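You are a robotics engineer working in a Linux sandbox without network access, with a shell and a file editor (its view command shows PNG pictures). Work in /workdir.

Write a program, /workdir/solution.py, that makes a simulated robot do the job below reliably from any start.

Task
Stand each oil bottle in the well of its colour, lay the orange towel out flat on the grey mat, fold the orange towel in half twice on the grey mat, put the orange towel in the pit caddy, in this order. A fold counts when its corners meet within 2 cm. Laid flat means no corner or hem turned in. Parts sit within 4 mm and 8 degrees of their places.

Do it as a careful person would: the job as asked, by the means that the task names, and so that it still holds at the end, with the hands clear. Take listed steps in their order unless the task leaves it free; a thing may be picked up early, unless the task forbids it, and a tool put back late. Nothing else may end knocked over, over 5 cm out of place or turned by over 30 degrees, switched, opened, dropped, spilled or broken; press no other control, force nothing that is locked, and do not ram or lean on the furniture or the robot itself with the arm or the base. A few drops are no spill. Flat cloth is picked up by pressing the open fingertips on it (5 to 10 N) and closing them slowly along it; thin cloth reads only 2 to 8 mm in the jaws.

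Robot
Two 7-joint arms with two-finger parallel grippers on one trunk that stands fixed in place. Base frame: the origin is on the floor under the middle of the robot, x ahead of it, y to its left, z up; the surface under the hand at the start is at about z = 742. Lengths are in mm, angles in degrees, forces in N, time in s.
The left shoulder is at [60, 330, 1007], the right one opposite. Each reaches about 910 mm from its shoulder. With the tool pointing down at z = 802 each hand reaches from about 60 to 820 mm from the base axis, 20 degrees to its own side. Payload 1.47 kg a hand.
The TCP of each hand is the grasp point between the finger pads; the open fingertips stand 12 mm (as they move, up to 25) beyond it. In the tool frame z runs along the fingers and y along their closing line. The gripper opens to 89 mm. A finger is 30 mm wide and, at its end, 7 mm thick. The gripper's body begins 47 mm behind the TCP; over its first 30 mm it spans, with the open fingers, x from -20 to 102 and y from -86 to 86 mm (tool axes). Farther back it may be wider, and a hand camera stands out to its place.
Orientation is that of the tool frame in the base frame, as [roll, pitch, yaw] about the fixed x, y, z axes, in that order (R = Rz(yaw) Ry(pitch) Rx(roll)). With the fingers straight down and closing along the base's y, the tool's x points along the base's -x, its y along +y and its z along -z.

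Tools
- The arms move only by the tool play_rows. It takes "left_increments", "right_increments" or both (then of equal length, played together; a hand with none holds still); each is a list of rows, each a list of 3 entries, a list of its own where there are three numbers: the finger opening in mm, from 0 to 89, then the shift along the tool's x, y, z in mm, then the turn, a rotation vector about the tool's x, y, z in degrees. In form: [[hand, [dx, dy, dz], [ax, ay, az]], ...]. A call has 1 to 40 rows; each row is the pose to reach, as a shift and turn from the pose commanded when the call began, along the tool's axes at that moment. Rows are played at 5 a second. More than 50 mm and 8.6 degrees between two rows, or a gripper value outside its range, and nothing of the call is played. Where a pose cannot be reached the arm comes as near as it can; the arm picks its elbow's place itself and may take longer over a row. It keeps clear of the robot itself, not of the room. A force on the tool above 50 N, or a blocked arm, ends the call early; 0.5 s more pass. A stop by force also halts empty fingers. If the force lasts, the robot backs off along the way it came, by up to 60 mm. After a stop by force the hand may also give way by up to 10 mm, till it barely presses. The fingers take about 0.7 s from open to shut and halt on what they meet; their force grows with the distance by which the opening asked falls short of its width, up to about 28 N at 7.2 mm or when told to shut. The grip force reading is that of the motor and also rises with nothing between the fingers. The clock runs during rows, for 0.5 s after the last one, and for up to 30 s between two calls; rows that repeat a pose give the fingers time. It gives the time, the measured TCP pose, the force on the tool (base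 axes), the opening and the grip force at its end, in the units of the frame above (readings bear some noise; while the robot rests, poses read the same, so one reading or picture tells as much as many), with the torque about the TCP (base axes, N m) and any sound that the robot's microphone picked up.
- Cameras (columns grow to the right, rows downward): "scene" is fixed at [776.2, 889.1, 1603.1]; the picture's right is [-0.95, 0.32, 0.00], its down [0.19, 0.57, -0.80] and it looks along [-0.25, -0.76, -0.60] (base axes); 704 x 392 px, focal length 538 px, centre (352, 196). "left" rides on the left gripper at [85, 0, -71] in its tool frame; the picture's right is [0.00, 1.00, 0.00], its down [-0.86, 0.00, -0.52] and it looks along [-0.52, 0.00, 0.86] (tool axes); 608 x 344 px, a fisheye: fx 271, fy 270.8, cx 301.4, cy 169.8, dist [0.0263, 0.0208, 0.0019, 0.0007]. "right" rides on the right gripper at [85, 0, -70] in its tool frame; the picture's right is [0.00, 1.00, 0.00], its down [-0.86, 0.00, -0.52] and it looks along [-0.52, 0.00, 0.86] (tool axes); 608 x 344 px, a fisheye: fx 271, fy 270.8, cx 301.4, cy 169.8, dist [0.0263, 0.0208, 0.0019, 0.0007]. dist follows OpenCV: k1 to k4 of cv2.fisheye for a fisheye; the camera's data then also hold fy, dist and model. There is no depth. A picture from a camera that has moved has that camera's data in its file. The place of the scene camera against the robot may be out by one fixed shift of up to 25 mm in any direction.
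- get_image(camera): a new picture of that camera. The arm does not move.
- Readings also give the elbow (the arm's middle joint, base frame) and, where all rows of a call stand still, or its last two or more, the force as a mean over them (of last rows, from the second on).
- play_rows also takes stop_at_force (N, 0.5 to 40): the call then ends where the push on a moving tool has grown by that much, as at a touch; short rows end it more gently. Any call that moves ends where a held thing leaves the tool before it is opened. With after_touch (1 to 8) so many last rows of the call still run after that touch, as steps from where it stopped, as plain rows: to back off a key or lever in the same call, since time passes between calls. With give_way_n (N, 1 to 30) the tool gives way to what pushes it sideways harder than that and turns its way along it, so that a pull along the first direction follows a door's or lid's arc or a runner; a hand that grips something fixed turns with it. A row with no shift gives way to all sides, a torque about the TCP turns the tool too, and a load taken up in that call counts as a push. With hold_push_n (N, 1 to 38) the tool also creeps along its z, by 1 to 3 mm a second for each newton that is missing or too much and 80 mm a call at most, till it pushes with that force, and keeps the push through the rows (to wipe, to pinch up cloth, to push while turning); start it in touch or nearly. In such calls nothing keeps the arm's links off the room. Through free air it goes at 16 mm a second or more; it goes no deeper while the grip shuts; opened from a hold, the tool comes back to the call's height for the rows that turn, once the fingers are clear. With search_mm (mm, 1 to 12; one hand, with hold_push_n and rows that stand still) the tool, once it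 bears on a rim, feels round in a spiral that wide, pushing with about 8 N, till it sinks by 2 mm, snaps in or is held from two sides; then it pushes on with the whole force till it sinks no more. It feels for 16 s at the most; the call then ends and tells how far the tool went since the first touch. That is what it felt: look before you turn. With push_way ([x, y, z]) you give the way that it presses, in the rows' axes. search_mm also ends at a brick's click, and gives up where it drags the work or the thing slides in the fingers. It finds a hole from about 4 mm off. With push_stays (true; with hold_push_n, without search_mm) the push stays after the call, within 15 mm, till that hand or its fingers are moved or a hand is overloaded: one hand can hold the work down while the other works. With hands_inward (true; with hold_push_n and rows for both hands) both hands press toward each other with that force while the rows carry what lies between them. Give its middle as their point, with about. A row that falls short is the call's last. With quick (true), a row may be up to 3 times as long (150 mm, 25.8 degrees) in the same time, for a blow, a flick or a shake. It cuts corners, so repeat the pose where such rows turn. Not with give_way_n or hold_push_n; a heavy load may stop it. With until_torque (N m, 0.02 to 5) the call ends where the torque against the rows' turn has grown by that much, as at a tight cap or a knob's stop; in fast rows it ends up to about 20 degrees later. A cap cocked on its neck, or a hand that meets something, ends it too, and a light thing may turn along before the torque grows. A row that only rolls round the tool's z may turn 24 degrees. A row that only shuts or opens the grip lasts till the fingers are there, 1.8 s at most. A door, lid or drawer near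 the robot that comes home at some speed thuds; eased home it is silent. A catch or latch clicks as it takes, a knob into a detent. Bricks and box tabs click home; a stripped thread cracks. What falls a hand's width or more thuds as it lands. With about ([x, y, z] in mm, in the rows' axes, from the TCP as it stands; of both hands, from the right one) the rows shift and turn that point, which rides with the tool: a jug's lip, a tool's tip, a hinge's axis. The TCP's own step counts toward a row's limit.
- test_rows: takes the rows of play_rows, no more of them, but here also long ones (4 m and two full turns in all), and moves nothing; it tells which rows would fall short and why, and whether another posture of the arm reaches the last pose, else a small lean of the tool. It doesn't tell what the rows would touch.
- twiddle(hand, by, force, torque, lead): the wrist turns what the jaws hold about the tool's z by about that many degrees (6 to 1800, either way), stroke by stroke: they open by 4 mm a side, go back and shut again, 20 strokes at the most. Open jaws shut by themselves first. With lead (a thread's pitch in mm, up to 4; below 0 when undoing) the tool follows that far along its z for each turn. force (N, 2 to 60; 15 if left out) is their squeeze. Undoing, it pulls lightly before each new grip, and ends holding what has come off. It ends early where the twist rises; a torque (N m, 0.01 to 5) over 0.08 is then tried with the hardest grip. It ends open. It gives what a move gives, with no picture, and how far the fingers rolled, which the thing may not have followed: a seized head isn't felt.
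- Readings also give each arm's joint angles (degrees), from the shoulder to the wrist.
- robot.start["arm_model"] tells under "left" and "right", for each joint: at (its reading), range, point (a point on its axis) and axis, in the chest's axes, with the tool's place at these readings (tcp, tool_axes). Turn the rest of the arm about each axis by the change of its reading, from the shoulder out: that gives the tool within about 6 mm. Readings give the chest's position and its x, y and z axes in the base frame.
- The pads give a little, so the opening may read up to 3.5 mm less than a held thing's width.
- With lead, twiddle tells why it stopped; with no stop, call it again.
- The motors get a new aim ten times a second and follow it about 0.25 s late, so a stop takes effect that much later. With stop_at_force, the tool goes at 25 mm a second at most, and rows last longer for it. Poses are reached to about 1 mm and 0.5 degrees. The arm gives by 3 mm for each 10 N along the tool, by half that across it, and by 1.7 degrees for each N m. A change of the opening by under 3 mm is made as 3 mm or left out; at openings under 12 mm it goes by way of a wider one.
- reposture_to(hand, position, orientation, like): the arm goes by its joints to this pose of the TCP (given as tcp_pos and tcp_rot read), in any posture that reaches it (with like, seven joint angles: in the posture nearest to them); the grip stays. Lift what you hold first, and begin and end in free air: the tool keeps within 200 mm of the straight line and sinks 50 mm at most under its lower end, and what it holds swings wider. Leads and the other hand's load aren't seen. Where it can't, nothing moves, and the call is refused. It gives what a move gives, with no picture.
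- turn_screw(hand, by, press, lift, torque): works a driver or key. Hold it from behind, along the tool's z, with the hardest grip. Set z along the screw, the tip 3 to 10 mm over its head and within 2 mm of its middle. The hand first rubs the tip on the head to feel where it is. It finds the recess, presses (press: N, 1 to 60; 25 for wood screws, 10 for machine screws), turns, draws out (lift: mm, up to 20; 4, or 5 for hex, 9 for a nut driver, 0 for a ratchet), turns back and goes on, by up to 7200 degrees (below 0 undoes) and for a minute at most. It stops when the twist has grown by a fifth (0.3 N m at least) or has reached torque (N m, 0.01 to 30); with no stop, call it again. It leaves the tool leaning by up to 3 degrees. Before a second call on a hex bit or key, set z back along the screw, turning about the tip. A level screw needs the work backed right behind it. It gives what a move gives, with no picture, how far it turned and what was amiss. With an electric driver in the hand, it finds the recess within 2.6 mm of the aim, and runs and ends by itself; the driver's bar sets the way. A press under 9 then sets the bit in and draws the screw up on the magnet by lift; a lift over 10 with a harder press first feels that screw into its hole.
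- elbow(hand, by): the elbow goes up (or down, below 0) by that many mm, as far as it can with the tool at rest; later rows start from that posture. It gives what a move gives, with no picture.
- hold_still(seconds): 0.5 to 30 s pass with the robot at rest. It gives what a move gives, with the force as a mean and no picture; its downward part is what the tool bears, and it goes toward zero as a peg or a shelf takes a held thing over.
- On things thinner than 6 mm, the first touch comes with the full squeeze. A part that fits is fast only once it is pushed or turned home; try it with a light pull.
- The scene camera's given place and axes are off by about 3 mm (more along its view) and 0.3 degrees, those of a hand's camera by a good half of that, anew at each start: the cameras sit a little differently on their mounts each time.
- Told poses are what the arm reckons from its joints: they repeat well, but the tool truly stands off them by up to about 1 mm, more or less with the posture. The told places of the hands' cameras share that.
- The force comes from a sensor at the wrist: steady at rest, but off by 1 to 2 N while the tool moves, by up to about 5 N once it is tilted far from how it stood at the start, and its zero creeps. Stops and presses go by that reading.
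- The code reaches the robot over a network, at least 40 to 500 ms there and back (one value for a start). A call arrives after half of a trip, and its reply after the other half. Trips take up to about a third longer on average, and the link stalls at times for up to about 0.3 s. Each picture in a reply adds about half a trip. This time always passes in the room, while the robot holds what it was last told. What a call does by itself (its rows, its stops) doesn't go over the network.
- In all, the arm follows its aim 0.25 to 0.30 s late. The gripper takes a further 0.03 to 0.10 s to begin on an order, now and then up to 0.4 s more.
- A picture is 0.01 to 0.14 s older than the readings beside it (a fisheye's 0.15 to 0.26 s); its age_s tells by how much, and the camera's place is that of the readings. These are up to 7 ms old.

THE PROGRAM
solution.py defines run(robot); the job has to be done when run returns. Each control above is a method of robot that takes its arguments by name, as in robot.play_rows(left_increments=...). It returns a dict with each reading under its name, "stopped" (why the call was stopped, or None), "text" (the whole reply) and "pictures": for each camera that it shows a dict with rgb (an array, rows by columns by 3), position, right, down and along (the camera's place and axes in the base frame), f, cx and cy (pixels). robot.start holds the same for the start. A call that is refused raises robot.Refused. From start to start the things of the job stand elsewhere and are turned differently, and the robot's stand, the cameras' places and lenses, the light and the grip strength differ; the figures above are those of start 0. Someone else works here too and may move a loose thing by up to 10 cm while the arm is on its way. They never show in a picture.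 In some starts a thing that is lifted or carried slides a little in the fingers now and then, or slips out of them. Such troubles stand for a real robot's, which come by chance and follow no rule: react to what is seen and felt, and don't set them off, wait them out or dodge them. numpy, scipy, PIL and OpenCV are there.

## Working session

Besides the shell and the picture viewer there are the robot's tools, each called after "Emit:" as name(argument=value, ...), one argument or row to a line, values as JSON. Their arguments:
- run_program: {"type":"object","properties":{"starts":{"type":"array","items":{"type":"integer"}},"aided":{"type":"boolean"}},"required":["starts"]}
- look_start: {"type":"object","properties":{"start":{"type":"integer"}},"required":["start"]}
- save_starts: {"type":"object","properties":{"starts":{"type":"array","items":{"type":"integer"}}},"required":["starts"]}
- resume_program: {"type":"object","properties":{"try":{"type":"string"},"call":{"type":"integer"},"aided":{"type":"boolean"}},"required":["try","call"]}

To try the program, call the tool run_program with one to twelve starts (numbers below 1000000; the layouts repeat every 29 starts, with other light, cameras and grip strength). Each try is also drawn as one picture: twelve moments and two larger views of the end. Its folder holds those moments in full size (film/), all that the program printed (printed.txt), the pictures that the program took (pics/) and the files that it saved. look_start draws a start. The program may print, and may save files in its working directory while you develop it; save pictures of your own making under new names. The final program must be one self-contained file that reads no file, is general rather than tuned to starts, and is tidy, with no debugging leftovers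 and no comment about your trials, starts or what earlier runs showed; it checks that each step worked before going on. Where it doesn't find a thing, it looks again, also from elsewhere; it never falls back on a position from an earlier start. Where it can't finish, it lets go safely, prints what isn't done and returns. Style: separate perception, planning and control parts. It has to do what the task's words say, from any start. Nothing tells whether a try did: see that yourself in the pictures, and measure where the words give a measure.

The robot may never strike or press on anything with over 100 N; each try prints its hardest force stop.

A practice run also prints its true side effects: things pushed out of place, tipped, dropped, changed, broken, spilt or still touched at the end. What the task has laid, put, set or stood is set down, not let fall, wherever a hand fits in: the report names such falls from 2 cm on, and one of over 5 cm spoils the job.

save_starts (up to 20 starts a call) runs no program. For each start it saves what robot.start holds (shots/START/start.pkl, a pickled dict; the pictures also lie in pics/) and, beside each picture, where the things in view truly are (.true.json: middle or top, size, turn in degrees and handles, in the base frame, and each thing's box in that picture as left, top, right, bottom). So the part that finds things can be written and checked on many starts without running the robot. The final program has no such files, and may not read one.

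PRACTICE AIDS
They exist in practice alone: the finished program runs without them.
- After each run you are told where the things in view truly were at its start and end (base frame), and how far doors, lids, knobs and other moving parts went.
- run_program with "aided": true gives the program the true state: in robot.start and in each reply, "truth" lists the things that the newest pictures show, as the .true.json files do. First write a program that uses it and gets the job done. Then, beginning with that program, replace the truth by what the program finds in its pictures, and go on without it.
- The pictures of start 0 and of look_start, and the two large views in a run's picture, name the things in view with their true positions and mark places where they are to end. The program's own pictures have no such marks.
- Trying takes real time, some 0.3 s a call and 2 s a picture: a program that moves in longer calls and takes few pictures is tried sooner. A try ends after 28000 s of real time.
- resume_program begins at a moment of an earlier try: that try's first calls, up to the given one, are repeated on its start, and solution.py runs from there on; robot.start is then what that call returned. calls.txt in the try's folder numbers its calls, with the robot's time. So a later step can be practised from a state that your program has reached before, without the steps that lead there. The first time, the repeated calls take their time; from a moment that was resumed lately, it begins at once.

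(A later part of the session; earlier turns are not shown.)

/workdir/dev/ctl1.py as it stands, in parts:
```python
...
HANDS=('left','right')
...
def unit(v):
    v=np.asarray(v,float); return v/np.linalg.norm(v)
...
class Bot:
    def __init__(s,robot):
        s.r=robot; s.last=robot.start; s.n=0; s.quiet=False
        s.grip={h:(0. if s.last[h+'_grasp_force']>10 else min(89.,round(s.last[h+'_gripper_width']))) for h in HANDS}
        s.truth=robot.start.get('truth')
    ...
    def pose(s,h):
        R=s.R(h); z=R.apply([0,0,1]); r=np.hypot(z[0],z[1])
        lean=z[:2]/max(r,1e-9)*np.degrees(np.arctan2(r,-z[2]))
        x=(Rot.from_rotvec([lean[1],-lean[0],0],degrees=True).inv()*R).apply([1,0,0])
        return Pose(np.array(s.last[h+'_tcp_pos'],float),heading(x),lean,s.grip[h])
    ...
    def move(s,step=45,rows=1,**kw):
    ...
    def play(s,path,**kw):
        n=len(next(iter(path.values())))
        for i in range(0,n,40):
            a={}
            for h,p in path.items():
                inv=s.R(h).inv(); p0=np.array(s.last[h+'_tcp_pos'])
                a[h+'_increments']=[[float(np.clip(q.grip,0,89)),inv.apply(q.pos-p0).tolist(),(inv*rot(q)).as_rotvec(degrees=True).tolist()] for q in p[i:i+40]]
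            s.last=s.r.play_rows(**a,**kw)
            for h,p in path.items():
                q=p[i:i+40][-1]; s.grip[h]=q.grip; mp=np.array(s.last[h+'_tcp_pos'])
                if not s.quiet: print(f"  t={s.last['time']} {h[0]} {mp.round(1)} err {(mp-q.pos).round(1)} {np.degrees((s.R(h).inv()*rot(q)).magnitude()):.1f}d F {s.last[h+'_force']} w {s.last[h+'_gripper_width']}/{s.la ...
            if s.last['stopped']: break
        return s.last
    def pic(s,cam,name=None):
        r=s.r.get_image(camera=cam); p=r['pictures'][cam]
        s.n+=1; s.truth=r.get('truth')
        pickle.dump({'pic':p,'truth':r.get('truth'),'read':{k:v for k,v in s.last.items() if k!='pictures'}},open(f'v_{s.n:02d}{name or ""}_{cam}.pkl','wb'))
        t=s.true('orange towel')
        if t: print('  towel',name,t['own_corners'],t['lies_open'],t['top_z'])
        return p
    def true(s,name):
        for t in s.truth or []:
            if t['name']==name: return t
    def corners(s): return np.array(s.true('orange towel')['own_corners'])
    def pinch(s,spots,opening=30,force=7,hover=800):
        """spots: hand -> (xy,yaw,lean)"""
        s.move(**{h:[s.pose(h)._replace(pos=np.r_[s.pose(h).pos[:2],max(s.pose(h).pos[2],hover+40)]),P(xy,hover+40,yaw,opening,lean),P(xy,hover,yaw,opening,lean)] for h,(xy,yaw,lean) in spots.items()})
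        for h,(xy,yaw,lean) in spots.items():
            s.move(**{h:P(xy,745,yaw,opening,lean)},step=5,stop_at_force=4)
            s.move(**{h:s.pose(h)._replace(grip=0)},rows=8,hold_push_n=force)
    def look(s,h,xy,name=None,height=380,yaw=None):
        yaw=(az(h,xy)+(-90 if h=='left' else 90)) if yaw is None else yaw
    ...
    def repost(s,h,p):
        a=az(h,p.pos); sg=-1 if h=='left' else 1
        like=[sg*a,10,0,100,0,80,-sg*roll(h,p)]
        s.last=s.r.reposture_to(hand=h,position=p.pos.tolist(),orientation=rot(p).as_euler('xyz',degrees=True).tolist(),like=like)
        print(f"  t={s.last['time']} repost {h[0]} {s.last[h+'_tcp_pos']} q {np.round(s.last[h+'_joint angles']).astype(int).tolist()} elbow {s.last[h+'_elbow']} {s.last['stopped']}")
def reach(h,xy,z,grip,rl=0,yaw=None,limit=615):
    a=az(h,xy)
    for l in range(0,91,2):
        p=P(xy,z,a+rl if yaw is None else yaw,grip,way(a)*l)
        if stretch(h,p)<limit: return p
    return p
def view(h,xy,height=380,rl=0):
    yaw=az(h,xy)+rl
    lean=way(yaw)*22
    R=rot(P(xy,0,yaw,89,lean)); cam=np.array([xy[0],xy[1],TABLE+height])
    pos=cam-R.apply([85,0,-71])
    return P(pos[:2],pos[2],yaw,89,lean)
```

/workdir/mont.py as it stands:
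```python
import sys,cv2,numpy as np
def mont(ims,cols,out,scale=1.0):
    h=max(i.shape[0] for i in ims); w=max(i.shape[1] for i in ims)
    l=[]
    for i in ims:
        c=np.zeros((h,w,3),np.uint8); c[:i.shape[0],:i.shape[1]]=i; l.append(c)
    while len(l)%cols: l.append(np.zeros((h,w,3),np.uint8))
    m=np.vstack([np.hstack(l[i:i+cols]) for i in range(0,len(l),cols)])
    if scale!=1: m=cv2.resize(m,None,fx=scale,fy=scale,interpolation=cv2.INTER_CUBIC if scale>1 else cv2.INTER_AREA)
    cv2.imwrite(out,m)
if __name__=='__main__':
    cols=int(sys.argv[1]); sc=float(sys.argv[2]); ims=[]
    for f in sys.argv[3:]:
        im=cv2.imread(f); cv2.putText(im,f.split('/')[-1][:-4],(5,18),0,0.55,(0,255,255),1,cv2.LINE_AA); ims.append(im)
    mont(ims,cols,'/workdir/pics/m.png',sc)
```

Emit:
run_program(
  starts=[0,9],
  aided=true,
)

```text
start 0: the program ran to its end; ended at 64 s after 25 calls; force stops 0; side effects: none; picture: runs/006_start0/film.png
truly, at the start (base frame, mm): pit caddy middle [676.0, 47.0, 760.0], turned -89.0 degrees; green capped oil middle [625.0, -11.0, 791.0], turned -89.0 degrees; yellow capped oil middle [622.0, 101.0, 791.0], turned -89.0 degrees; red capped oil middle [674.0, 19.0, 791.0], turned -89.0 degrees; blue capped oil middle [624.0, 45.0, 791.0], turned -89.0 degrees; purple capped oil middle [673.0, 75.0, 791.0], turned -89.0 degrees; orange towel middle [386.0, 120.0, 760.0], its own corners [[385.0, 91.0, 743.0], [489.0, 131.0, 750.0], [405.0, 220.0, 757.0], [407.0, 7.0, 743.0]], 27% lying open; grey mat top [565.0, -305.0, 741.0], turned 90.0 degrees; pit caddy top [696.0, 47.0, 744.0], turned 91.0 degrees; brown spares carton right bottom flap middle [599.0, 415.0, 744.0], turned to -0.0 degrees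 (shut 90.0, open 0.0); red tape gun middle [724.0, 252.0, 769.0], turned 10.0 degrees
truly, at the end (base frame, mm): pit caddy middle [677.0, 47.0, 760.0], turned -88.0 degrees; green capped oil middle [627.0, -10.0, 791.0], turned -88.0 degrees; yellow capped oil middle [624.0, 102.0, 791.0], turned -88.0 degrees; red capped oil middle [676.0, 19.0, 791.0], turned -88.0 degrees; blue capped oil middle [625.0, 46.0, 791.0], turned -88.0 degrees; purple capped oil middle [675.0, 75.0, 791.0], turned -88.0 degrees; orange towel middle [543.0, -327.0, 747.0], its own corners [[370.0, -383.0, 744.0], [445.0, -142.0, 746.0], [690.0, -238.0, 764.0], [673.0, -485.0, 754.0]], 83% lying open; grey mat top [565.0, -305.0, 741.0], turned 90.0 degrees; pit caddy top [697.0, 48.0, 744.0], turned 92.0 degrees; brown spares carton right bottom flap middle [599.0, 415.0, 744.0], turned to -0.0 degrees (shut 90.0, open 0.0); brown spares carton back bottom flap middle [595.0, 445.0, 751.0], turned to 0.0 degrees (shut 90.0, open 0.0); folded club t-shirt middle [445.0, -655.0, 771.0], turned -89.0 degrees; folded club t-shirt middle [455.0, -650.0, 750.0], turned -91.0 degrees; brown spares carton right wall middle [682.0, 415.0, 744.0], turned to 2.0 degrees (shut 90.0, open 0.0); red tape gun middle [724.0, 252.0, 769.0], turned 10.0 degrees; brown spares carton back wall middle [682.0, 445.0, 751.0], turned to 178.0 degrees (shut 90.0, open 0.0)
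truly, parts that move: brown spares carton right bottom flap turns from 90 (shut) to 0 (open) degrees: -0 at the start, -0 to -0 on the way, -0 at the end; brown spares carton back bottom flap turns from 90 (shut) to 0 (open) degrees: 0 at the start, 0 to 0 on the way, 0 at the end; brown spares carton right wall turns from 90 (shut) to 0 (open) degrees: 2 at the start, 2 to 2 on the way, 2 at the end; brown spares carton back wall turns from 90 (shut) to 0 (open) degrees: 178 at the start, 178 to 178 on the way, 178 at the end; brown spares carton front bottom flap turns from 90 (shut) to 0 (open) degrees: 0 at the start, 0 to 0 on the way, 0 at the end; brown spares carton right top flap turns from 90 (shut) to 0 (open) degrees: -0 at the start, -0 to -0 on the way, -0 at the end; brown spares carton back top flap turns from 90 (shut) to 0 (open) degrees: 0 at the start, 0 to 0 on the way, 0 at the end
rr [  0.3 -51.7   0. ] 7.6d F [-0.4, -2.4, -1.3] w 4.5/28.2 roll 57 q [38, 29, 34, 63, -18, 75, 68] stopped in row 7 (right hand): the force on the tool changed by as muc
  t=46.6 r [ 395.6 -465.6 1120.5] err [ 0.6 54.4  0.5] 0.1d F [0.1, 2.0, -0.3] w 2.5/27.4 roll 30 q [9, -24, -23, 113, -9, 90, -12] stopped in row 7 (right hand): the force on the tool changed by as muc
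width 223.90000000000003
  towel hang [[380.0, -404.0, 762.0], [458.0, -188.0, 843.0], [405.0, -243.0, 1116.0], [398.0, -466.0, 1107.0]] 0.15 1121.0
  t=47.8 l [ 345.6 -245.2 1060.5] err [0.6 0.3 0.5] 0.3d F [0.0, -2.5, -0.1] w 4.0/28.0 roll 64 q [45, 34, 32, 60, -18, 84, 72] 
  t=47.8 r [ 344.8 -464.5 1059.7] err [-0.2 -0.  -0.3] 0.1d F [0.0, 3.0, -0.5] w 2.5/27.7 roll 25 q [6, -36, -22, 131, -13, 83, -11] 
  t=52.8 l [ 644.5 -246.2  788.2] err [-0.5 -0.7 -1.8] 0.4d F [-0.9, 0.0, -1.9] w 4.0/27.8 roll 45 q [33, 68, 18, 59, -35, 19, 64] 
  t=52.8 r [ 644.4 -465.6  791.7] err [-0.6 -1.1  1.7] 0.2d F [0.1, 0.1, -0.2] w 2.5/27.5 roll 13 q [5, 39, -22, 95, 18, 50, -24] 
  t=55.2 l [ 664.7 -246.7  782.3] err [-10.3  -1.2   7.3] 18.4d F [-1.8, 0.4, -4.1] w 4.0/27.9 roll 43 q [56, 85, -36, 58, -7, -32, 85] stopped in row 8 (left hand): the arm was blocked (hand on something o
  t=55.2 r [ 665.1 -464.8  779.8] err [-9.9 -0.3  4.8] 0.4d F [-0.1, -0.2, -0.4] w 2.5/28.0 roll 12 q [4, 44, -21, 89, 19, 51, -24] stopped in row 8 (left hand): the arm was blocked (hand on something o
  towel laid [[370.0, -383.0, 744.0], [445.0, -142.0, 746.0], [673.0, -246.0, 787.0], [667.0, -465.0, 766.0]] 0.81 787.0
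  t=57.3 l [ 665.2 -247.   782.4] err [ 0.5 -0.3  0.1] 0.1d F [-2.1, -0.3, -3.9] w 40.0/0.1 roll 43 q [56, 85, -36, 58, -7, -32, 85] 
  t=57.3 r [ 664.7 -465.   780.3] err [-0.4 -0.2  0.5] 0.1d F [0.1, 0.0, -0.2] w 39.5/0.1 roll 12 q [4, 44, -21, 89, 19, 51, -24] 
  t=59.3 l [ 684.7 -246.8  901.6] err [-0.5  0.2 -0.8] 0.0d F [-1.9, -0.4, -3.8] w 40.0/0.0 roll 42 q [51, 68, -27, 64, -24, -26, 88] 
  t=59.3 r [ 685.  -464.3  898.5] err [ 0.3  0.7 -1.8] 0.0d F [0.2, 0.2, -0.2] w 39.5/0.1 roll 12 q [3, 39, -22, 76, 15, 68, -20] 
  t=63.5 l [ 400.6  250.  1001.5] err [0.6 0.  1.5] 0.1d F [-0.2, 0.1, -0.2] w 88.8/0.1 roll -0 q [-100, 45, 129, 133, -34, 81, 32] 
  t=63.5 r [ 463.8 -352.2 1026.1] err [ 0.9 -0.1  1.8] 0.4d F [-1.1, -0.7, -0.3] w 88.8/0.1 roll 0 q [14, -32, -15, 143, -13, 47, 10] 
  towel laid [[370.0, -383.0, 744.0], [445.0, -142.0, 746.0], [690.0, -238.0, 764.0], [673.0, -485.0, 754.0]] 0.83 767.0

start 9: the program ran to its end; ended at 61 s after 25 calls; force stops 0; side effects: none; picture: runs/006_start9/film.png
truly, at the start (base frame, mm): pit caddy middle [708.0, 249.0, 760.0], turned -87.0 degrees; green capped oil middle [658.0, 191.0, 791.0], turned -87.0 degrees; yellow capped oil middle [653.0, 303.0, 791.0], turned -87.0 degrees; red capped oil middle [707.0, 221.0, 791.0], turned -87.0 degrees; blue capped oil middle [656.0, 247.0, 791.0], turned -87.0 degrees; purple capped oil middle [704.0, 277.0, 791.0], turned -87.0 degrees; orange towel middle [366.0, 283.0, 760.0], its own corners [[375.0, 234.0, 743.0], [443.0, 348.0, 747.0], [383.0, 374.0, 758.0], [446.0, 166.0, 744.0]], 28% lying open; grey mat top [565.0, -105.0, 741.0], turned 90.0 degrees; pit caddy top [728.0, 250.0, 744.0], turned 93.0 degrees; brown spares carton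 right bottom flap middle [600.0, 615.0, 744.0], turned to -0.0 degrees (shut 90.0, open 0.0); brown spares carton back bottom flap middle [596.0, 645.0, 751.0], turned to 0.0 degrees (shut 90.0, open 0.0); red tape gun middle [724.0, 452.0, 769.0], turned 10.0 degrees; brown spares carton right wall middle [682.0, 615.0, 744.0], turned to 2.0 degrees (shut 90.0, open 0.0); brown spares carton back wall middle [682.0, 645.0, 751.0], turned to 178.0 degrees (shut 90.0, open 0.0); brown spares carton front bottom flap middle [596.0, 785.0, 742.0], turned to 0.0 degrees (shut 90.0, open 0.0); brown spares carton back top flap middle [768.0, 645.0, 751.0], turned to 0.0 degrees (shut 90.0, open 0.0)
truly, at the end (base frame, mm): pit caddy middle [708.0, 249.0, 760.0], turned -87.0 degrees; green capped oil middle [658.0, 191.0, 791.0], turned -87.0 degrees; yellow capped oil middle [653.0, 303.0, 791.0], turned -87.0 degrees; red capped oil middle [707.0, 221.0, 791.0], turned -87.0 degrees; blue capped oil middle [656.0, 247.0, 791.0], turned -87.0 degrees; purple capped oil middle [704.0, 277.0, 791.0], turned -87.0 degrees; orange towel middle [515.0, -156.0, 746.0], its own corners [[456.0, -284.0, 744.0], [460.0, -29.0, 744.0], [685.0, -32.0, 753.0], [685.0, -281.0, 755.0]], 80% lying open; grey mat top [565.0, -105.0, 741.0], turned 90.0 degrees; pit caddy top [728.0, 250.0, 744.0], turned 93.0 degrees; folded club t-shirt middle [445.0, -455.0, 771.0], turned -89.0 degrees; folded club t-shirt middle [455.0, -451.0, 750.0], turned -91.0 degrees
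truly, parts that move: brown spares carton right bottom flap turns from 90 (shut) to 0 (open) degrees: -0 at the start, -0 to -0 on the way, -0 at the end; brown spares carton back bottom flap turns from 90 (shut) to 0 (open) degrees: 0 at the start, 0 to 0 on the way, 0 at the end; brown spares carton right wall turns from 90 (shut) to 0 (open) degrees: 2 at the start, 2 to 2 on the way, 2 at the end; brown spares carton back wall turns from 90 (shut) to 0 (open) degrees: 178 at the start, 178 to 178 on the way, 178 at the end; brown spares carton front bottom flap turns from 90 (shut) to 0 (open) degrees: 0 at the start, 0 to 0 on the way, 0 at the end; brown spares carton back top flap turns from 90 (shut) to 0 (open) degrees: 0 at the start, 0 to 0 on the way, 0 at the end
 roll 49 q [20, 10, 33, 82, -5, 90, 53] 
  t=43.7 r [ 394.6 -253.8 1117.2] err [-0.4  1.2 -2.8] 0.6d F [0.3, 0.0, -0.6] w 2.8/28.2 roll -13 q [20, -26, -5, 117, -2, 88, 15] 
  t=45.8 l [ 396.4  -40.  1120.4] err [  1.4 -50.    0.4] 0.3d F [0.0, -1.8, 0.1] w 3.2/7.6 roll 44 q [19, 7, 32, 85, -3, 90, 50] stopped in row 8 (right hand): the force on the tool changed by as muc
  t=45.8 r [ 395.  -268.9 1118.5] err [ 0.  51.1 -1.5] 0.3d F [0.5, 1.6, -0.5] w 2.8/27.9 roll -2 q [19, -26, -6, 117, -3, 89, 13] stopped in row 8 (right hand): the force on the tool changed by as muc
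width 228.89999999999998
  towel hang [[392.0, -284.0, 768.0], [395.0, -30.0, 762.0], [400.0, -40.0, 1107.0], [406.0, -268.0, 1106.0]] 0.16 1108.0
  t=47.8 l [ 345.5  -43.2 1059.3] err [ 0.5 -0.1 -0.7] 0.3d F [0.1, -0.3, 0.1] w 3.2/6.9 roll 53 q [19, -2, 33, 104, 1, 78, 51] 
  t=47.8 r [ 344.1 -268.2 1059.3] err [-0.9 -1.2 -0.7] 0.1d F [0.1, 0.2, -0.3] w 2.8/27.7 roll -12 q [19, -37, -4, 134, -3, 83, 15] 
  t=51.9 l [645.3 -43.3 791.1] err [ 0.3 -0.2  1.1] 0.3d F [0.3, -0.1, -0.1] w 3.2/7.8 roll 33 q [22, 57, 19, 62, -18, 62, 40] 
  t=51.9 r [ 645.1 -267.6  789.8] err [ 0.1 -0.7 -0.2] 0.1d F [0.1, 0.0, -0.4] w 2.8/28.2 roll -6 q [13, 35, -8, 99, 6, 46, 2] 
  t=53.3 l [675.5 -42.6 775.9] err [0.5 0.5 0.9] 0.4d F [-0.3, 0.2, -0.3] w 3.2/7.2 roll 31 q [21, 59, 18, 63, -19, 52, 40] 
  t=53.3 r [ 675.  -267.   775.4] err [ 0.  -0.1  0.4] 0.4d F [0.0, -0.4, 1.0] w 2.8/28.0 roll -6 q [12, 42, -7, 90, 6, 49, 2] 
  towel laid [[456.0, -284.0, 745.0], [460.0, -29.0, 744.0], [681.0, -44.0, 764.0], [686.0, -267.0, 763.0]] 0.78 764.0
  t=55.5 l [675.5 -42.6 775.8] err [ 0.   0.  -0.1] 0.0d F [0.1, 0.1, -0.2] w 40.4/0.1 roll 31 q [21, 59, 18, 63, -19, 52, 40] 
  t=55.5 r [ 674.8 -267.5  774.8] err [-0.2 -0.5 -0.6] 0.0d F [0.3, -0.3, -0.2] w 39.6/0.1 roll -6 q [12, 42, -7, 90, 6, 48, 2] 
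  t=57.5 l [694.8 -42.6 893.3] err [-0.7  0.  -2.5] 0.1d F [0.3, 0.2, -0.4] w 40.0/0.1 roll 31 q [23, 58, 18, 44, -17, 71, 36] 
  t=57.5 r [ 696.  -267.4  894.6] err [ 1.2  0.1 -0.2] 0.0d F [0.4, 0.1, -0.6] w 39.6/0.1 roll -6 q [11, 37, -8, 77, 5, 66, 3] 
  t=60.9 l [400.8 250.9 999.9] err [ 0.8  0.9 -0.1] 0.3d F [0.0, 0.2, 0.2] w 88.8/0.1 roll 0 q [-6, -26, 16, 135, 8, 70, -7] 
  t=60.9 r [ 465.8 -174.6 1024.5] err [-0.5 -0.9  0.2] 0.1d F [0.2, 0.0, -0.2] w 88.8/0.0 roll 0 q [22, -24, -1, 139, 0, 44, 0] 
  towel laid [[456.0, -284.0, 744.0], [460.0, -29.0, 744.0], [685.0, -32.0, 753.0], [685.0, -281.0, 755.0]] 0.8 760.0
```

```bash
cd /workdir; for d in $(ls -d runs/* | tail -2); do cat $d/printed.txt | cut -c1-200; done; python3 mont.py 4 0.75 $(for d in $(ls -d runs/* | tail -2); do ls $d/pics/*.png | grep -v /000_; done)
```

```text
[[385.  91. 743.]
 [489. 131. 750.]
 [405. 220. 757.]
 [407.   7. 743.]]
  t=3.8 repost l [399.4, 300.1, 1000.2] q [5, -26, 0, 137, 0, 70, 0] elbow [-22.9, 338.0, 1293.0] None
  t=7.4 repost r [400.2, -200.5, 999.8] q [21, -22, 0, 133, 0, 69, 0] elbow [4.9, -350.0, 1299.0] None
  t=9.1 l [ 405.9  137.3 1023.6] err [ 0.  -0.3 -0.7] 0.6d F [-0.3, 0.1, -1.1] w 88.8/0.1 roll 0 q [19, -33, 9, 144, 7, 47, -5] 
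  towel heap [[385.0, 91.0, 743.0], [489.0, 131.0, 750.0], [405.0, 220.0, 757.0], [407.0, 7.0, 743.0]] 0.27 803.0
  t=11.2 l [398.1 211.4 899.3] err [ 1.  -0.6 -0.7] 0.5d F [0.1, 0.0, -0.3] w 50.5/0.0 roll 19 q [8, -17, 11, 146, 4, 51, 16] 
  t=13.6 l [396.3 212.  830.6] err [-0.8 -0.   0.6] 0.2d F [0.0, -0.1, -0.1] w 40.5/0.0 roll 19 q [8, -8, 12, 151, 2, 37, 17] 
  t=13.6 r [399.1  16.5 830.2] err [0.2 1.5 0.2] 0.1d F [0.1, -0.1, -0.1] w 40.0/0.2 roll -46 q [30, 14, 16, 124, -6, 42, 50] 
  t=17.0 l [398.1 212.  775.7] err [ 1.  -0.  30.7] 0.2d F [0.1, -0.4, 2.1] w 40.5/0.7 roll 19 q [7, 2, 12, 152, -1, 25, 20] stopped in row 14 (left hand): the force on the tool changed by as muc
  t=25.5 l [400.2 211.4 775.2] err [ 2.1 -0.6 -0.5] 0.4d F [1.1, -0.8, 6.9] w 7.5/9.8 roll 19 q [7, 3, 12, 152, -1, 25, 20] 
  t=29.3 r [399.1  15.6 768.6] err [ 0.2  0.6 23.6] 0.4d F [0.0, 0.0, 1.8] w 40.0/0.3 roll -46 q [31, 22, 14, 126, -10, 33, 52] stopped in row 15 (right hand): the force on the tool changed by as mu
  t=37.8 r [399.8  17.3 768.2] err [ 0.7  1.7 -0.4] 0.1d F [-0.6, 0.8, 7.1] w 5.5/3.0 roll -46 q [32, 22, 14, 125, -10, 33, 52] 
  towel grip [[386.0, 90.0, 743.0], [490.0, 132.0, 750.0], [409.0, 211.0, 770.0], [401.0, 17.0, 755.0]] 0.27 792.0
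  towel grip [[386.0, 90.0, 743.0], [490.0, 132.0, 750.0], [409.0, 211.0, 770.0], [401.0, 17.0, 755.0]] 0.27 792.0
  t=40.7 l [ 397.3  213.7 1118.5] err [-0.7  0.2 -1.5] 0.1d F [-0.4, -0.2, -0.1] w 6.0/6.8 roll 19 q [7, -23, 9, 114, 4, 88, 15] 
  t=40.7 r [ 397.4   12.3 1116.6] err [-0.6 -1.2 -3.4] 0.1d F [-0.2, 0.0, -0.1] w 2.5/27.9 roll -45 q [28, 2, 17, 91, 0, 88, 46] 
  towel hang [[387.0, 81.0, 757.0], [387.0, 319.0, 846.0], [406.0, 213.0, 1112.0], [400.0, 12.0, 1103.0]] 0.17 1122.0
  t=44.5 l [ 396.3 -254.1 1119. ] err [ 1.3  0.9 -1. ] 0.5d F [-0.4, -0.2, -1.4] w 4.5/28.2 roll 60 q [39, 30, 33, 62, -19, 73, 69] 
  t=44.5 r [ 395.7 -453.8 1121.1] err [0.7 1.2 1.1] 0.2d F [-0.1, 0.2, -0.3] w 2.5/28.6 roll 20 q [9, -25, -22, 113, -9, 90, -11] 
  t=46.6 l [ 395.3 -241.7 1120. ] err [  0.3 -51.7   0. ] 7.6d F [-0.4, -2.4, -1.3] w 4.5/28.2 roll 57 q [38, 29, 34, 63, -18, 75, 68] stopped in row 7 (right hand): the force on the tool changed by a
  t=46.6 r [ 395.6 -465.6 1120.5] err [ 0.6 54.4  0.5] 0.1d F [0.1, 2.0, -0.3] w 2.5/27.4 roll 30 q [9, -24, -23, 113, -9, 90, -12] stopped in row 7 (right hand): the force on the tool changed by as m
width 223.90000000000003
  towel hang [[380.0, -404.0, 762.0], [458.0, -188.0, 843.0], [405.0, -243.0, 1116.0], [398.0, -466.0, 1107.0]] 0.15 1121.0
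  t=47.8 l [ 345.6 -245.2 1060.5] err [0.6 0.3 0.5] 0.3d F [0.0, -2.5, -0.1] w 4.0/28.0 roll 64 q [45, 34, 32, 60, -18, 84, 72] 
  t=47.8 r [ 344.8 -464.5 1059.7] err [-0.2 -0.  -0.3] 0.1d F [0.0, 3.0, -0.5] w 2.5/27.7 roll 25 q [6, -36, -22, 131, -13, 83, -11] 
  t=52.8 l [ 644.5 -246.2  788.2] err [-0.5 -0.7 -1.8] 0.4d F [-0.9, 0.0, -1.9] w 4.0/27.8 roll 45 q [33, 68, 18, 59, -35, 19, 64] 
  t=52.8 r [ 644.4 -465.6  791.7] err [-0.6 -1.1  1.7] 0.2d F [0.1, 0.1, -0.2] w 2.5/27.5 roll 13 q [5, 39, -22, 95, 18, 50, -24] 
  t=55.2 l [ 664.7 -246.7  782.3] err [-10.3  -1.2   7.3] 18.4d F [-1.8, 0.4, -4.1] w 4.0/27.9 roll 43 q [56, 85, -36, 58, -7, -32, 85] stopped in row 8 (left hand): the arm was blocked (hand on somet
  t=55.2 r [ 665.1 -464.8  779.8] err [-9.9 -0.3  4.8] 0.4d F [-0.1, -0.2, -0.4] w 2.5/28.0 roll 12 q [4, 44, -21, 89, 19, 51, -24] stopped in row 8 (left hand): the arm was blocked (hand on something
  towel laid [[370.0, -383.0, 744.0], [445.0, -142.0, 746.0], [673.0, -246.0, 787.0], [667.0, -465.0, 766.0]] 0.81 787.0
  t=57.3 l [ 665.2 -247.   782.4] err [ 0.5 -0.3  0.1] 0.1d F [-2.1, -0.3, -3.9] w 40.0/0.1 roll 43 q [56, 85, -36, 58, -7, -32, 85] 
  t=57.3 r [ 664.7 -465.   780.3] err [-0.4 -0.2  0.5] 0.1d F [0.1, 0.0, -0.2] w 39.5/0.1 roll 12 q [4, 44, -21, 89, 19, 51, -24] 
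  t=59.3 l [ 684.7 -246.8  901.6] err [-0.5  0.2 -0.8] 0.0d F [-1.9, -0.4, -3.8] w 40.0/0.0 roll 42 q [51, 68, -27, 64, -24, -26, 88] 
  t=59.3 r [ 685.  -464.3  898.5] err [ 0.3  0.7 -1.8] 0.0d F [0.2, 0.2, -0.2] w 39.5/0.1 roll 12 q [3, 39, -22, 76, 15, 68, -20] 
  t=63.5 l [ 400.6  250.  1001.5] err [0.6 0.  1.5] 0.1d F [-0.2, 0.1, -0.2] w 88.8/0.1 roll -0 q [-100, 45, 129, 133, -34, 81, 32] 
  t=63.5 r [ 463.8 -352.2 1026.1] err [ 0.9 -0.1  1.8] 0.4d F [-1.1, -0.7, -0.3] w 88.8/0.1 roll 0 q [14, -32, -15, 143, -13, 47, 10] 
  towel laid [[370.0, -383.0, 744.0], [445.0, -142.0, 746.0], [690.0, -238.0, 764.0], [673.0, -485.0, 754.0]] 0.83 767.0
[[375. 234. 743.]
 [443. 348. 747.]
 [383. 374. 758.]
 [446. 166. 744.]]
  t=3.9 repost l [400.1, 299.7, 1000.3] q [7, -26, -1, 137, -1, 70, 1] elbow [-22.0, 340.9, 1293.1] None
  t=7.5 repost r [399.7, -200.0, 999.9] q [20, -22, 1, 133, 0, 69, 0] elbow [4.3, -349.0, 1299.0] None
  t=8.9 l [ 389.8  287.5 1024.2] err [-0.2  0.3 -0.1] 0.1d F [0.2, -0.7, -1.4] w 88.8/0.0 roll 0 q [6, -48, 1, 154, 1, 52, -1] 
  towel heap [[375.0, 234.0, 743.0], [443.0, 348.0, 747.0], [383.0, 374.0, 758.0], [446.0, 166.0, 744.0]] 0.28 807.0
  t=10.5 l [377.7 367.1 900. ] err [0.4 0.8 0. ] 0.4d F [0.5, -0.1, 0.2] w 49.6/0.0 roll -7 q [0, -25, -6, 152, -3, 52, -4] 
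  t=14.1 l [376.4 366.  829.7] err [-0.9 -0.3 -0.3] 0.4d F [0.0, 0.1, 0.0] w 39.6/0.0 roll -7 q [0, -15, -6, 158, -3, 37, -4] 
  t=14.1 r [435.5 175.  833.2] err [-0.2  1.3  3.2] 0.6d F [0.2, -0.3, 0.0] w 39.6/0.2 roll -53 q [42, 39, 15, 85, -11, 57, 59] 
  t=17.4 l [378.  366.  773.5] err [ 0.7 -0.3 28.5] 0.3d F [-0.3, 0.3, 3.0] w 39.6/0.1 roll -7 q [0, -3, -7, 160, -1, 24, -6] stopped in row 14 (left hand): the force on the tool changed by as muc
  t=25.0 l [377.9 366.3 771.1] err [-0.1  0.3 -2.4] 0.2d F [-1.0, -1.3, 6.9] w 3.6/8.5 roll -7 q [0, -3, -7, 160, -1, 23, -6] 
  t=28.8 r [436.5 174.1 768.1] err [ 0.8  0.4 23.1] 0.5d F [0.3, -1.0, 1.8] w 39.6/0.2 roll -53 q [43, 45, 14, 86, -12, 50, 60] stopped in row 16 (right hand): the force on the tool changed by as mu
  t=37.6 r [434.9 176.5 768.9] err [-1.6  2.4  0.8] 0.1d F [-1.7, -0.2, 7.6] w 3.2/27.7 roll -53 q [43, 45, 14, 86, -12, 50, 60] 
  towel grip [[375.0, 234.0, 743.0], [445.0, 357.0, 753.0], [382.0, 366.0, 759.0], [445.0, 177.0, 757.0]] 0.3 787.0
  towel grip [[375.0, 234.0, 743.0], [445.0, 357.0, 753.0], [382.0, 366.0, 759.0], [445.0, 177.0, 757.0]] 0.3 787.0
  t=40.1 l [ 407.1  370.1 1118.4] err [ 0.6  0.1 -1.6] 0.2d F [0.3, 0.1, -0.2] w 3.2/7.5 roll -7 q [0, -24, -5, 115, -2, 89, -5] 
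  t=40.1 r [ 407.6  169.1 1114.4] err [ 1.1 -0.9 -5.6] 0.7d F [0.5, -0.1, -0.8] w 2.8/27.5 roll -55 q [44, 24, 17, 64, -7, 86, 59] 
  towel hang [[359.0, 146.0, 765.0], [414.0, 393.0, 762.0], [411.0, 370.0, 1106.0], [419.0, 171.0, 1104.0]] 0.19 1106.0
  t=43.7 l [ 397.1  -54.3 1120.1] err [2.1 0.7 0.1] 0.3d F [0.0, 0.1, -0.2] w 3.2/7.8 roll 49 q [20, 10, 33, 82, -5, 90, 53] 
  t=43.7 r [ 394.6 -253.8 1117.2] err [-0.4  1.2 -2.8] 0.6d F [0.3, 0.0, -0.6] w 2.8/28.2 roll -13 q [20, -26, -5, 117, -2, 88, 15] 
  t=45.8 l [ 396.4  -40.  1120.4] err [  1.4 -50.    0.4] 0.3d F [0.0, -1.8, 0.1] w 3.2/7.6 roll 44 q [19, 7, 32, 85, -3, 90, 50] stopped in row 8 (right hand): the force on the tool changed by as muc
  t=45.8 r [ 395.  -268.9 1118.5] err [ 0.  51.1 -1.5] 0.3d F [0.5, 1.6, -0.5] w 2.8/27.9 roll -2 q [19, -26, -6, 117, -3, 89, 13] stopped in row 8 (right hand): the force on the tool changed by as mu
width 228.89999999999998
  towel hang [[392.0, -284.0, 768.0], [395.0, -30.0, 762.0], [400.0, -40.0, 1107.0], [406.0, -268.0, 1106.0]] 0.16 1108.0
  t=47.8 l [ 345.5  -43.2 1059.3] err [ 0.5 -0.1 -0.7] 0.3d F [0.1, -0.3, 0.1] w 3.2/6.9 roll 53 q [19, -2, 33, 104, 1, 78, 51] 
  t=47.8 r [ 344.1 -268.2 1059.3] err [-0.9 -1.2 -0.7] 0.1d F [0.1, 0.2, -0.3] w 2.8/27.7 roll -12 q [19, -37, -4, 134, -3, 83, 15] 
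  t=51.9 l [645.3 -43.3 791.1] err [ 0.3 -0.2  1.1] 0.3d F [0.3, -0.1, -0.1] w 3.2/7.8 roll 33 q [22, 57, 19, 62, -18, 62, 40] 
  t=51.9 r [ 645.1 -267.6  789.8] err [ 0.1 -0.7 -0.2] 0.1d F [0.1, 0.0, -0.4] w 2.8/28.2 roll -6 q [13, 35, -8, 99, 6, 46, 2] 
  t=53.3 l [675.5 -42.6 775.9] err [0.5 0.5 0.9] 0.4d F [-0.3, 0.2, -0.3] w 3.2/7.2 roll 31 q [21, 59, 18, 63, -19, 52, 40] 
  t=53.3 r [ 675.  -267.   775.4] err [ 0.  -0.1  0.4] 0.4d F [0.0, -0.4, 1.0] w 2.8/28.0 roll -6 q [12, 42, -7, 90, 6, 49, 2] 
  towel laid [[456.0, -284.0, 745.0], [460.0, -29.0, 744.0], [681.0, -44.0, 764.0], [686.0, -267.0, 763.0]] 0.78 764.0
  t=55.5 l [675.5 -42.6 775.8] err [ 0.   0.  -0.1] 0.0d F [0.1, 0.1, -0.2] w 40.4/0.1 roll 31 q [21, 59, 18, 63, -19, 52, 40] 
  t=55.5 r [ 674.8 -267.5  774.8] err [-0.2 -0.5 -0.6] 0.0d F [0.3, -0.3, -0.2] w 39.6/0.1 roll -6 q [12, 42, -7, 90, 6, 48, 2] 
  t=57.5 l [694.8 -42.6 893.3] err [-0.7  0.  -2.5] 0.1d F [0.3, 0.2, -0.4] w 40.0/0.1 roll 31 q [23, 58, 18, 44, -17, 71, 36] 
  t=57.5 r [ 696.  -267.4  894.6] err [ 1.2  0.1 -0.2] 0.0d F [0.4, 0.1, -0.6] w 39.6/0.1 roll -6 q [11, 37, -8, 77, 5, 66, 3] 
  t=60.9 l [400.8 250.9 999.9] err [ 0.8  0.9 -0.1] 0.3d F [0.0, 0.2, 0.2] w 88.8/0.1 roll 0 q [-6, -26, 16, 135, 8, 70, -7] 
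  t=60.9 r [ 465.8 -174.6 1024.5] err [-0.5 -0.9  0.2] 0.1d F [0.2, 0.0, -0.2] w 88.8/0.0 roll 0 q [22, -24, -1, 139, 0, 44, 0] 
  towel laid [[456.0, -284.0, 744.0], [460.0, -29.0, 744.0], [685.0, -32.0, 753.0], [685.0, -281.0, 755.0]] 0.8 760.0
```

View /workdir/pics/m.png

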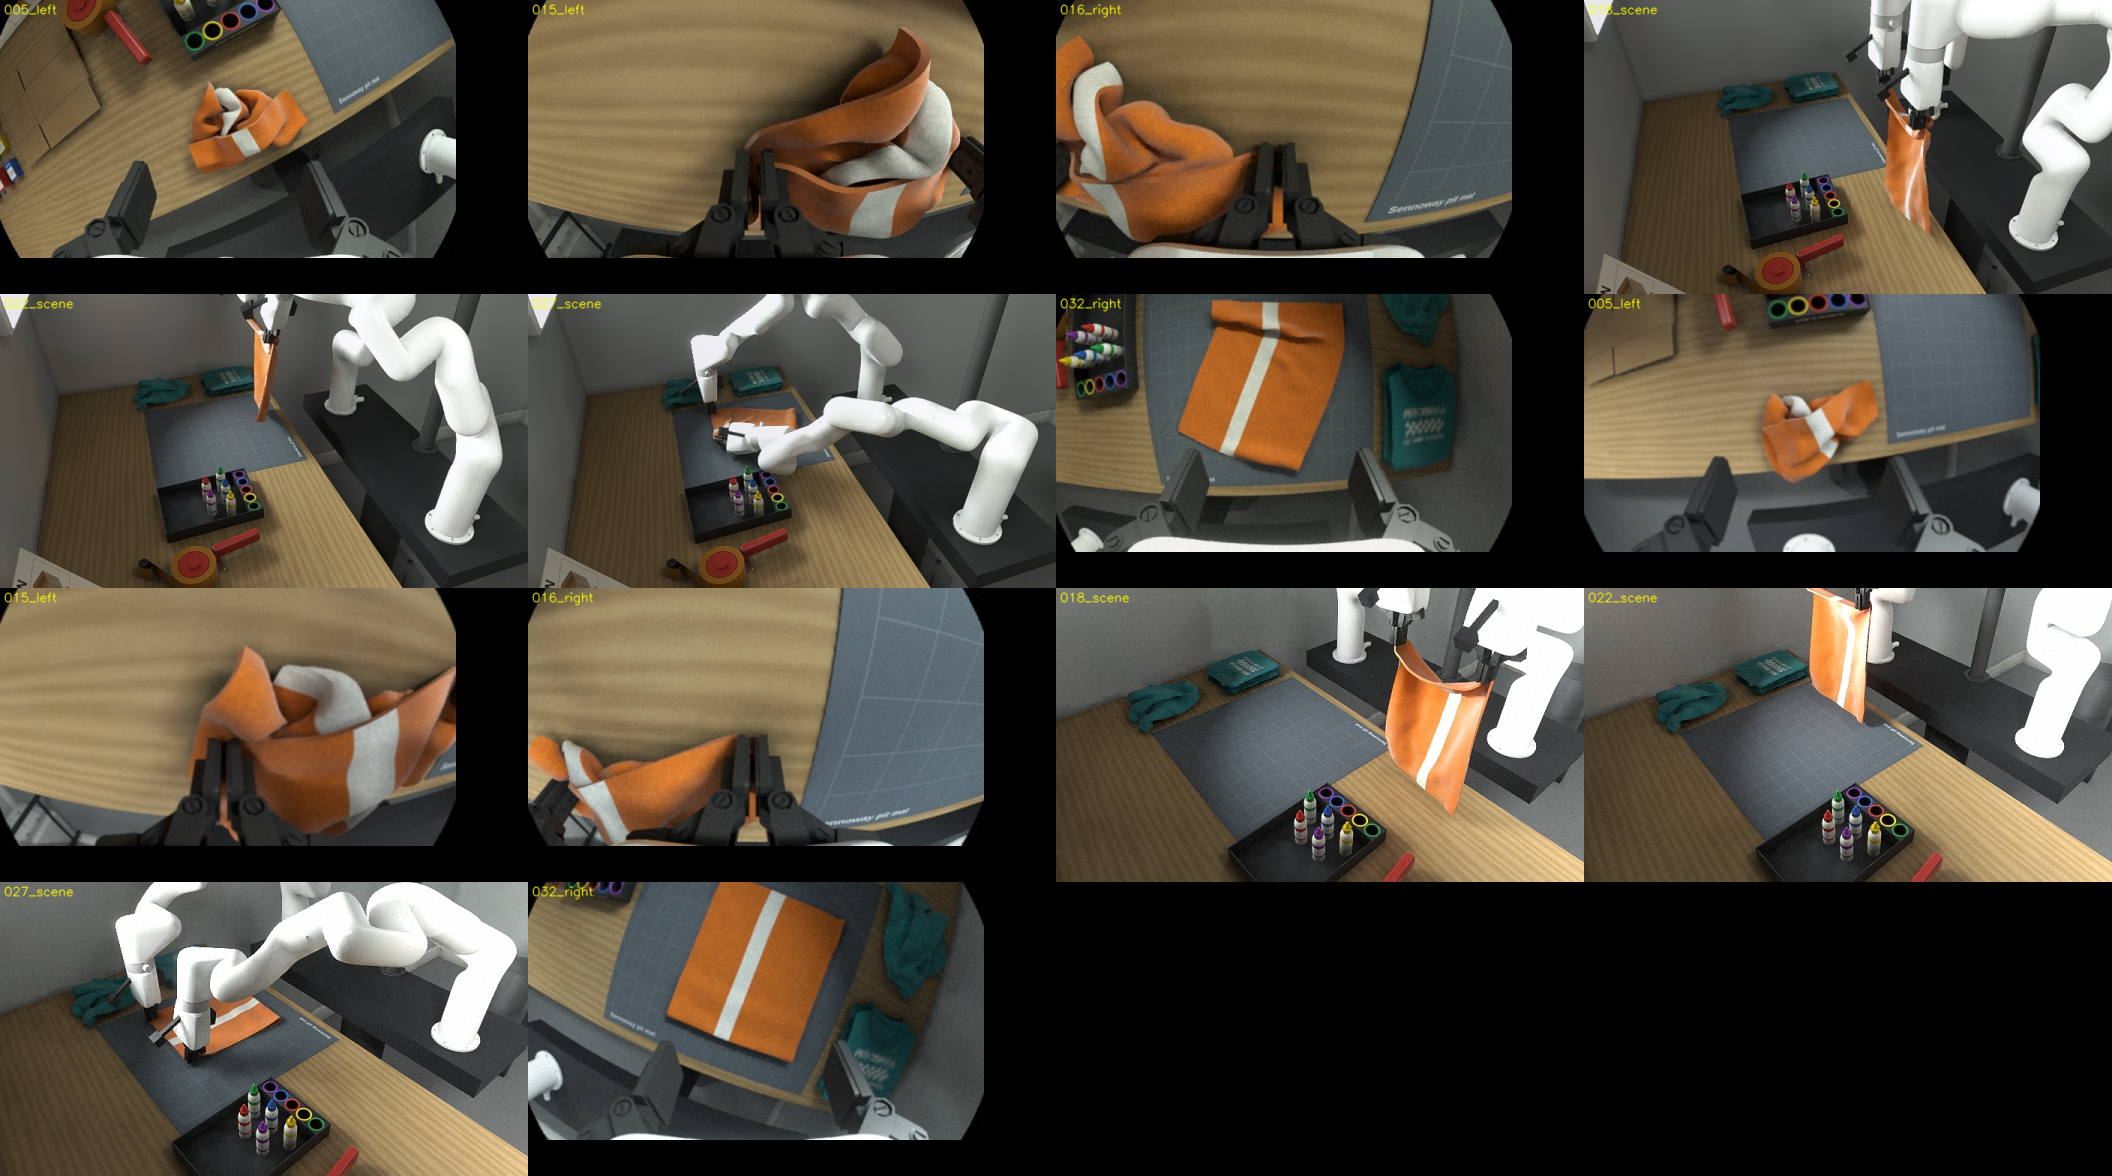

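```bash
cd /workdir; python3 - <<'E'
s=open('dev/ctl1.py').read()
s=s.replace("s.quiet=False","s.quiet=True")
s=s.replace("if not s.quiet: print(","if not s.quiet or (np.linalg.norm(mp-q.pos)>6 and not kw) or (s.last['stopped'] and 'as much' not in s.last['stopped']): print(")
s=s.replace("""        print(f"  t={s.last['time']} repost""","""        if s.last['stopped']: print(f"  t={s.last['time']} repost""")
s=s.replace("""rows=8,hold_push_n=force)
""","""rows=rows,hold_push_n=force)
            print('  pinch',h,s.last['time'],s.last[h+'_tcp_pos'],s.last[h+'_gripper_width'],s.last[h+'_grasp_force'])
""").replace("force=7,hover=800","force=7,hover=800,rows=4")
s=s.replace("limit=615","limit=630")
open('dev/ctl1.py','w').write(s)
E
cat > dev/e4.py <<'E'
def run(robot):
    b=Bot(robot)
    c=b.corners(); m=np.array(b.true('grey mat')['top'])
    b.repost('left',reach('left',(400,300),1000,89))
    b.repost('right',reach('right',(400,-200),1000,89))
    u=unit(c[2][:2]-c[3][:2])
    pl=c[2][:2]-u*8+[-8,0]; pr=c[3][:2]+u*8+[-8,0]
    b.move(left=reach('left',pl,900,50,yaw=0))
    b.pinch({'left':(pl,0,(0,0)),'right':(pr,0,(0,0))},hover=830,opening=40)
    def two(x,y,z,w): return dict(left=reach('left',(x,y+w/2),z,0,yaw=0),right=reach('right',(x,y-w/2),z,0,yaw=0))
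    mid=(pl+pr)/2
    b.move(**two(mid[0],mid[1],1140,200))
    x0=m[0]-247+40; y=m[1]-50
    b.move(**two(x0+30,y,1140,200))
    b.move(**two(x0+30,y,1140,330),step=3,stop_at_force=3)
    w=b.last['left_tcp_pos'][1]-b.last['right_tcp_pos'][1]; print('width',w)
    w-=4
    b.move(**two(x0+390,y,1130,w),step=30)
    robot.hold_still(seconds=1)
    b.pic('scene','hang')
    path=[two(x0+x,y,z,w) for x,z in [(300,1050),(200,960),(100,865),(20,785),(0,772)]]
    b.move(left=[p['left'] for p in path],right=[p['right'] for p in path],step=20)
    b.pic('scene','laid')
    b.move(left=b.pose('left')._replace(grip=40),right=b.pose('right')._replace(grip=40),rows=3)
    b.move(**{h:b.pose(h)._replace(pos=b.pose(h).pos+[-10,0,120]) for h in HANDS})
    b.move(left=reach('left',(400,300),1000,89),right=view('right',(x0+200,y),420))
    b.pic('right','laid')
E
cat dev/ctl1.py dev/e4.py > solution.py; cat > last.sh <<'E'
cd /workdir; n=${3:-1}; python3 mont.py ${1:-3} ${2:-1} $(for d in $(ls -dtr runs/* | tail -$n); do ls $d/pics/*.png | grep -v /000_; done); for d in $(ls -dtr runs/* | tail -$n); do tail -1 $d/calls.txt; done; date
E
```

```text
(no output)
```

Emit:
run_program(
  starts=[0],
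  aided=true,
)

```text
start 0: the program ran to its end; ended at 59 s after 20 calls; force stops 0; side effects: none; picture: runs/007_start0/film.png
truly, at the start (base frame, mm): pit caddy middle [676.0, 47.0, 760.0], turned -89.0 degrees; green capped oil middle [625.0, -11.0, 791.0], turned -89.0 degrees; yellow capped oil middle [622.0, 101.0, 791.0], turned -89.0 degrees; red capped oil middle [674.0, 19.0, 791.0], turned -89.0 degrees; blue capped oil middle [624.0, 45.0, 791.0], turned -89.0 degrees; purple capped oil middle [673.0, 75.0, 791.0], turned -89.0 degrees; orange towel middle [386.0, 120.0, 760.0], its own corners [[385.0, 91.0, 743.0], [489.0, 131.0, 750.0], [405.0, 220.0, 757.0], [407.0, 7.0, 743.0]], 27% lying open; grey mat top [565.0, -305.0, 741.0], turned 90.0 degrees; pit caddy top [696.0, 47.0, 744.0], turned 91.0 degrees; brown spares carton right bottom flap middle [599.0, 415.0, 744.0], turned to -0.0 degrees (shut 90.0, open 0.0); red tape gun middle [724.0, 252.0, 769.0], turned 10.0 degrees
truly, at the end (base frame, mm): pit caddy middle [676.0, 47.0, 760.0], turned -89.0 degrees; green capped oil middle [625.0, -11.0, 791.0], turned -89.0 degrees; yellow capped oil middle [622.0, 101.0, 791.0], turned -89.0 degrees; red capped oil middle [674.0, 19.0, 791.0], turned -89.0 degrees; blue capped oil middle [624.0, 45.0, 791.0], turned -89.0 degrees; purple capped oil middle [673.0, 75.0, 791.0], turned -89.0 degrees; orange towel middle [481.0, -333.0, 746.0], its own corners [[678.0, -435.0, 744.0], [634.0, -181.0, 744.0], [362.0, -227.0, 759.0], [341.0, -471.0, 773.0]], 88% lying open; grey mat top [565.0, -305.0, 741.0], turned 90.0 degrees; pit caddy top [696.0, 47.0, 744.0], turned 91.0 degrees; brown spares carton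 right bottom flap middle [599.0, 415.0, 744.0], turned to -0.0 degrees (shut 90.0, open 0.0); brown spares carton back bottom flap middle [595.0, 445.0, 751.0], turned to 0.0 degrees (shut 90.0, open 0.0); brown spares carton right wall middle [682.0, 415.0, 744.0], turned to 2.0 degrees (shut 90.0, open 0.0); brown spares carton back wall middle [682.0, 445.0, 751.0], turned to 178.0 degrees (shut 90.0, open 0.0); red tape gun middle [724.0, 252.0, 769.0], turned 10.0 degrees; folded club t-shirt middle [445.0, -655.0, 771.0], turned -89.0 degrees; brown spares carton front bottom flap middle [595.0, 585.0, 742.0], turned to 0.0 degrees (shut 90.0, open 0.0)
truly, parts that move: brown spares carton right bottom flap turns from 90 (shut) to 0 (open) degrees: -0 at the start, -0 to -0 on the way, -0 at the end; brown spares carton back bottom flap turns from 90 (shut) to 0 (open) degrees: 0 at the start, 0 to 0 on the way, 0 at the end; brown spares carton right wall turns from 90 (shut) to 0 (open) degrees: 2 at the start, 2 to 2 on the way, 2 at the end; brown spares carton back wall turns from 90 (shut) to 0 (open) degrees: 178 at the start, 178 to 178 on the way, 178 at the end; brown spares carton front bottom flap turns from 90 (shut) to 0 (open) degrees: 0 at the start, 0 to 0 on the way, 0 at the end; brown spares carton left bottom flap turns from 90 (shut) to 0 (open) degrees: 0 at the start, 0 to 0 on the way, 0 at the end; brown spares carton back top flap turns from 90 (shut) to 0 (open) degrees: 0 at the start, 0 to 0 on the way, 0 at the end
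  pinch left 21.9 [399.4, 211.6, 775.5] 6.8 14.5
  pinch right 28.4 [399.5, 16.5, 768.0] 2.5 27.8
width 223.7
  towel hang [[751.0, -396.0, 765.0], [714.0, -188.0, 856.0], [755.0, -243.0, 1133.0], [754.0, -467.0, 1117.0]] 0.14 1133.0
  t=49.8 l [ 362.1 -250.1  777.2] err [ 4.1 -4.9  5.2] 0.6d F [1.7, -1.0, 6.7] w 3.5/27.9 roll 63 q [63, 48, -1, 78, 1, 53, 62] 
  towel laid [[679.0, -435.0, 744.0], [634.0, -181.0, 744.0], [369.0, -250.0, 772.0], [358.0, -464.0, 761.0]] 0.86 779.0
  t=54.3 l [ 350.3 -249.3  891.7] err [-2.1  1.  -6.9] 0.5d F [-0.3, 0.0, 0.1] w 39.5/0.0 roll 64 q [64, 39, -1, 74, 0, 67, 64] 
  towel laid [[678.0, -435.0, 744.0], [634.0, -181.0, 744.0], [362.0, -227.0, 759.0], [341.0, -471.0, 773.0]] 0.88 773.0
```

```bash
bash /workdir/last.sh
```

```text
20 58.6 s get_image
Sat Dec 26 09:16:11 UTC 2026
```

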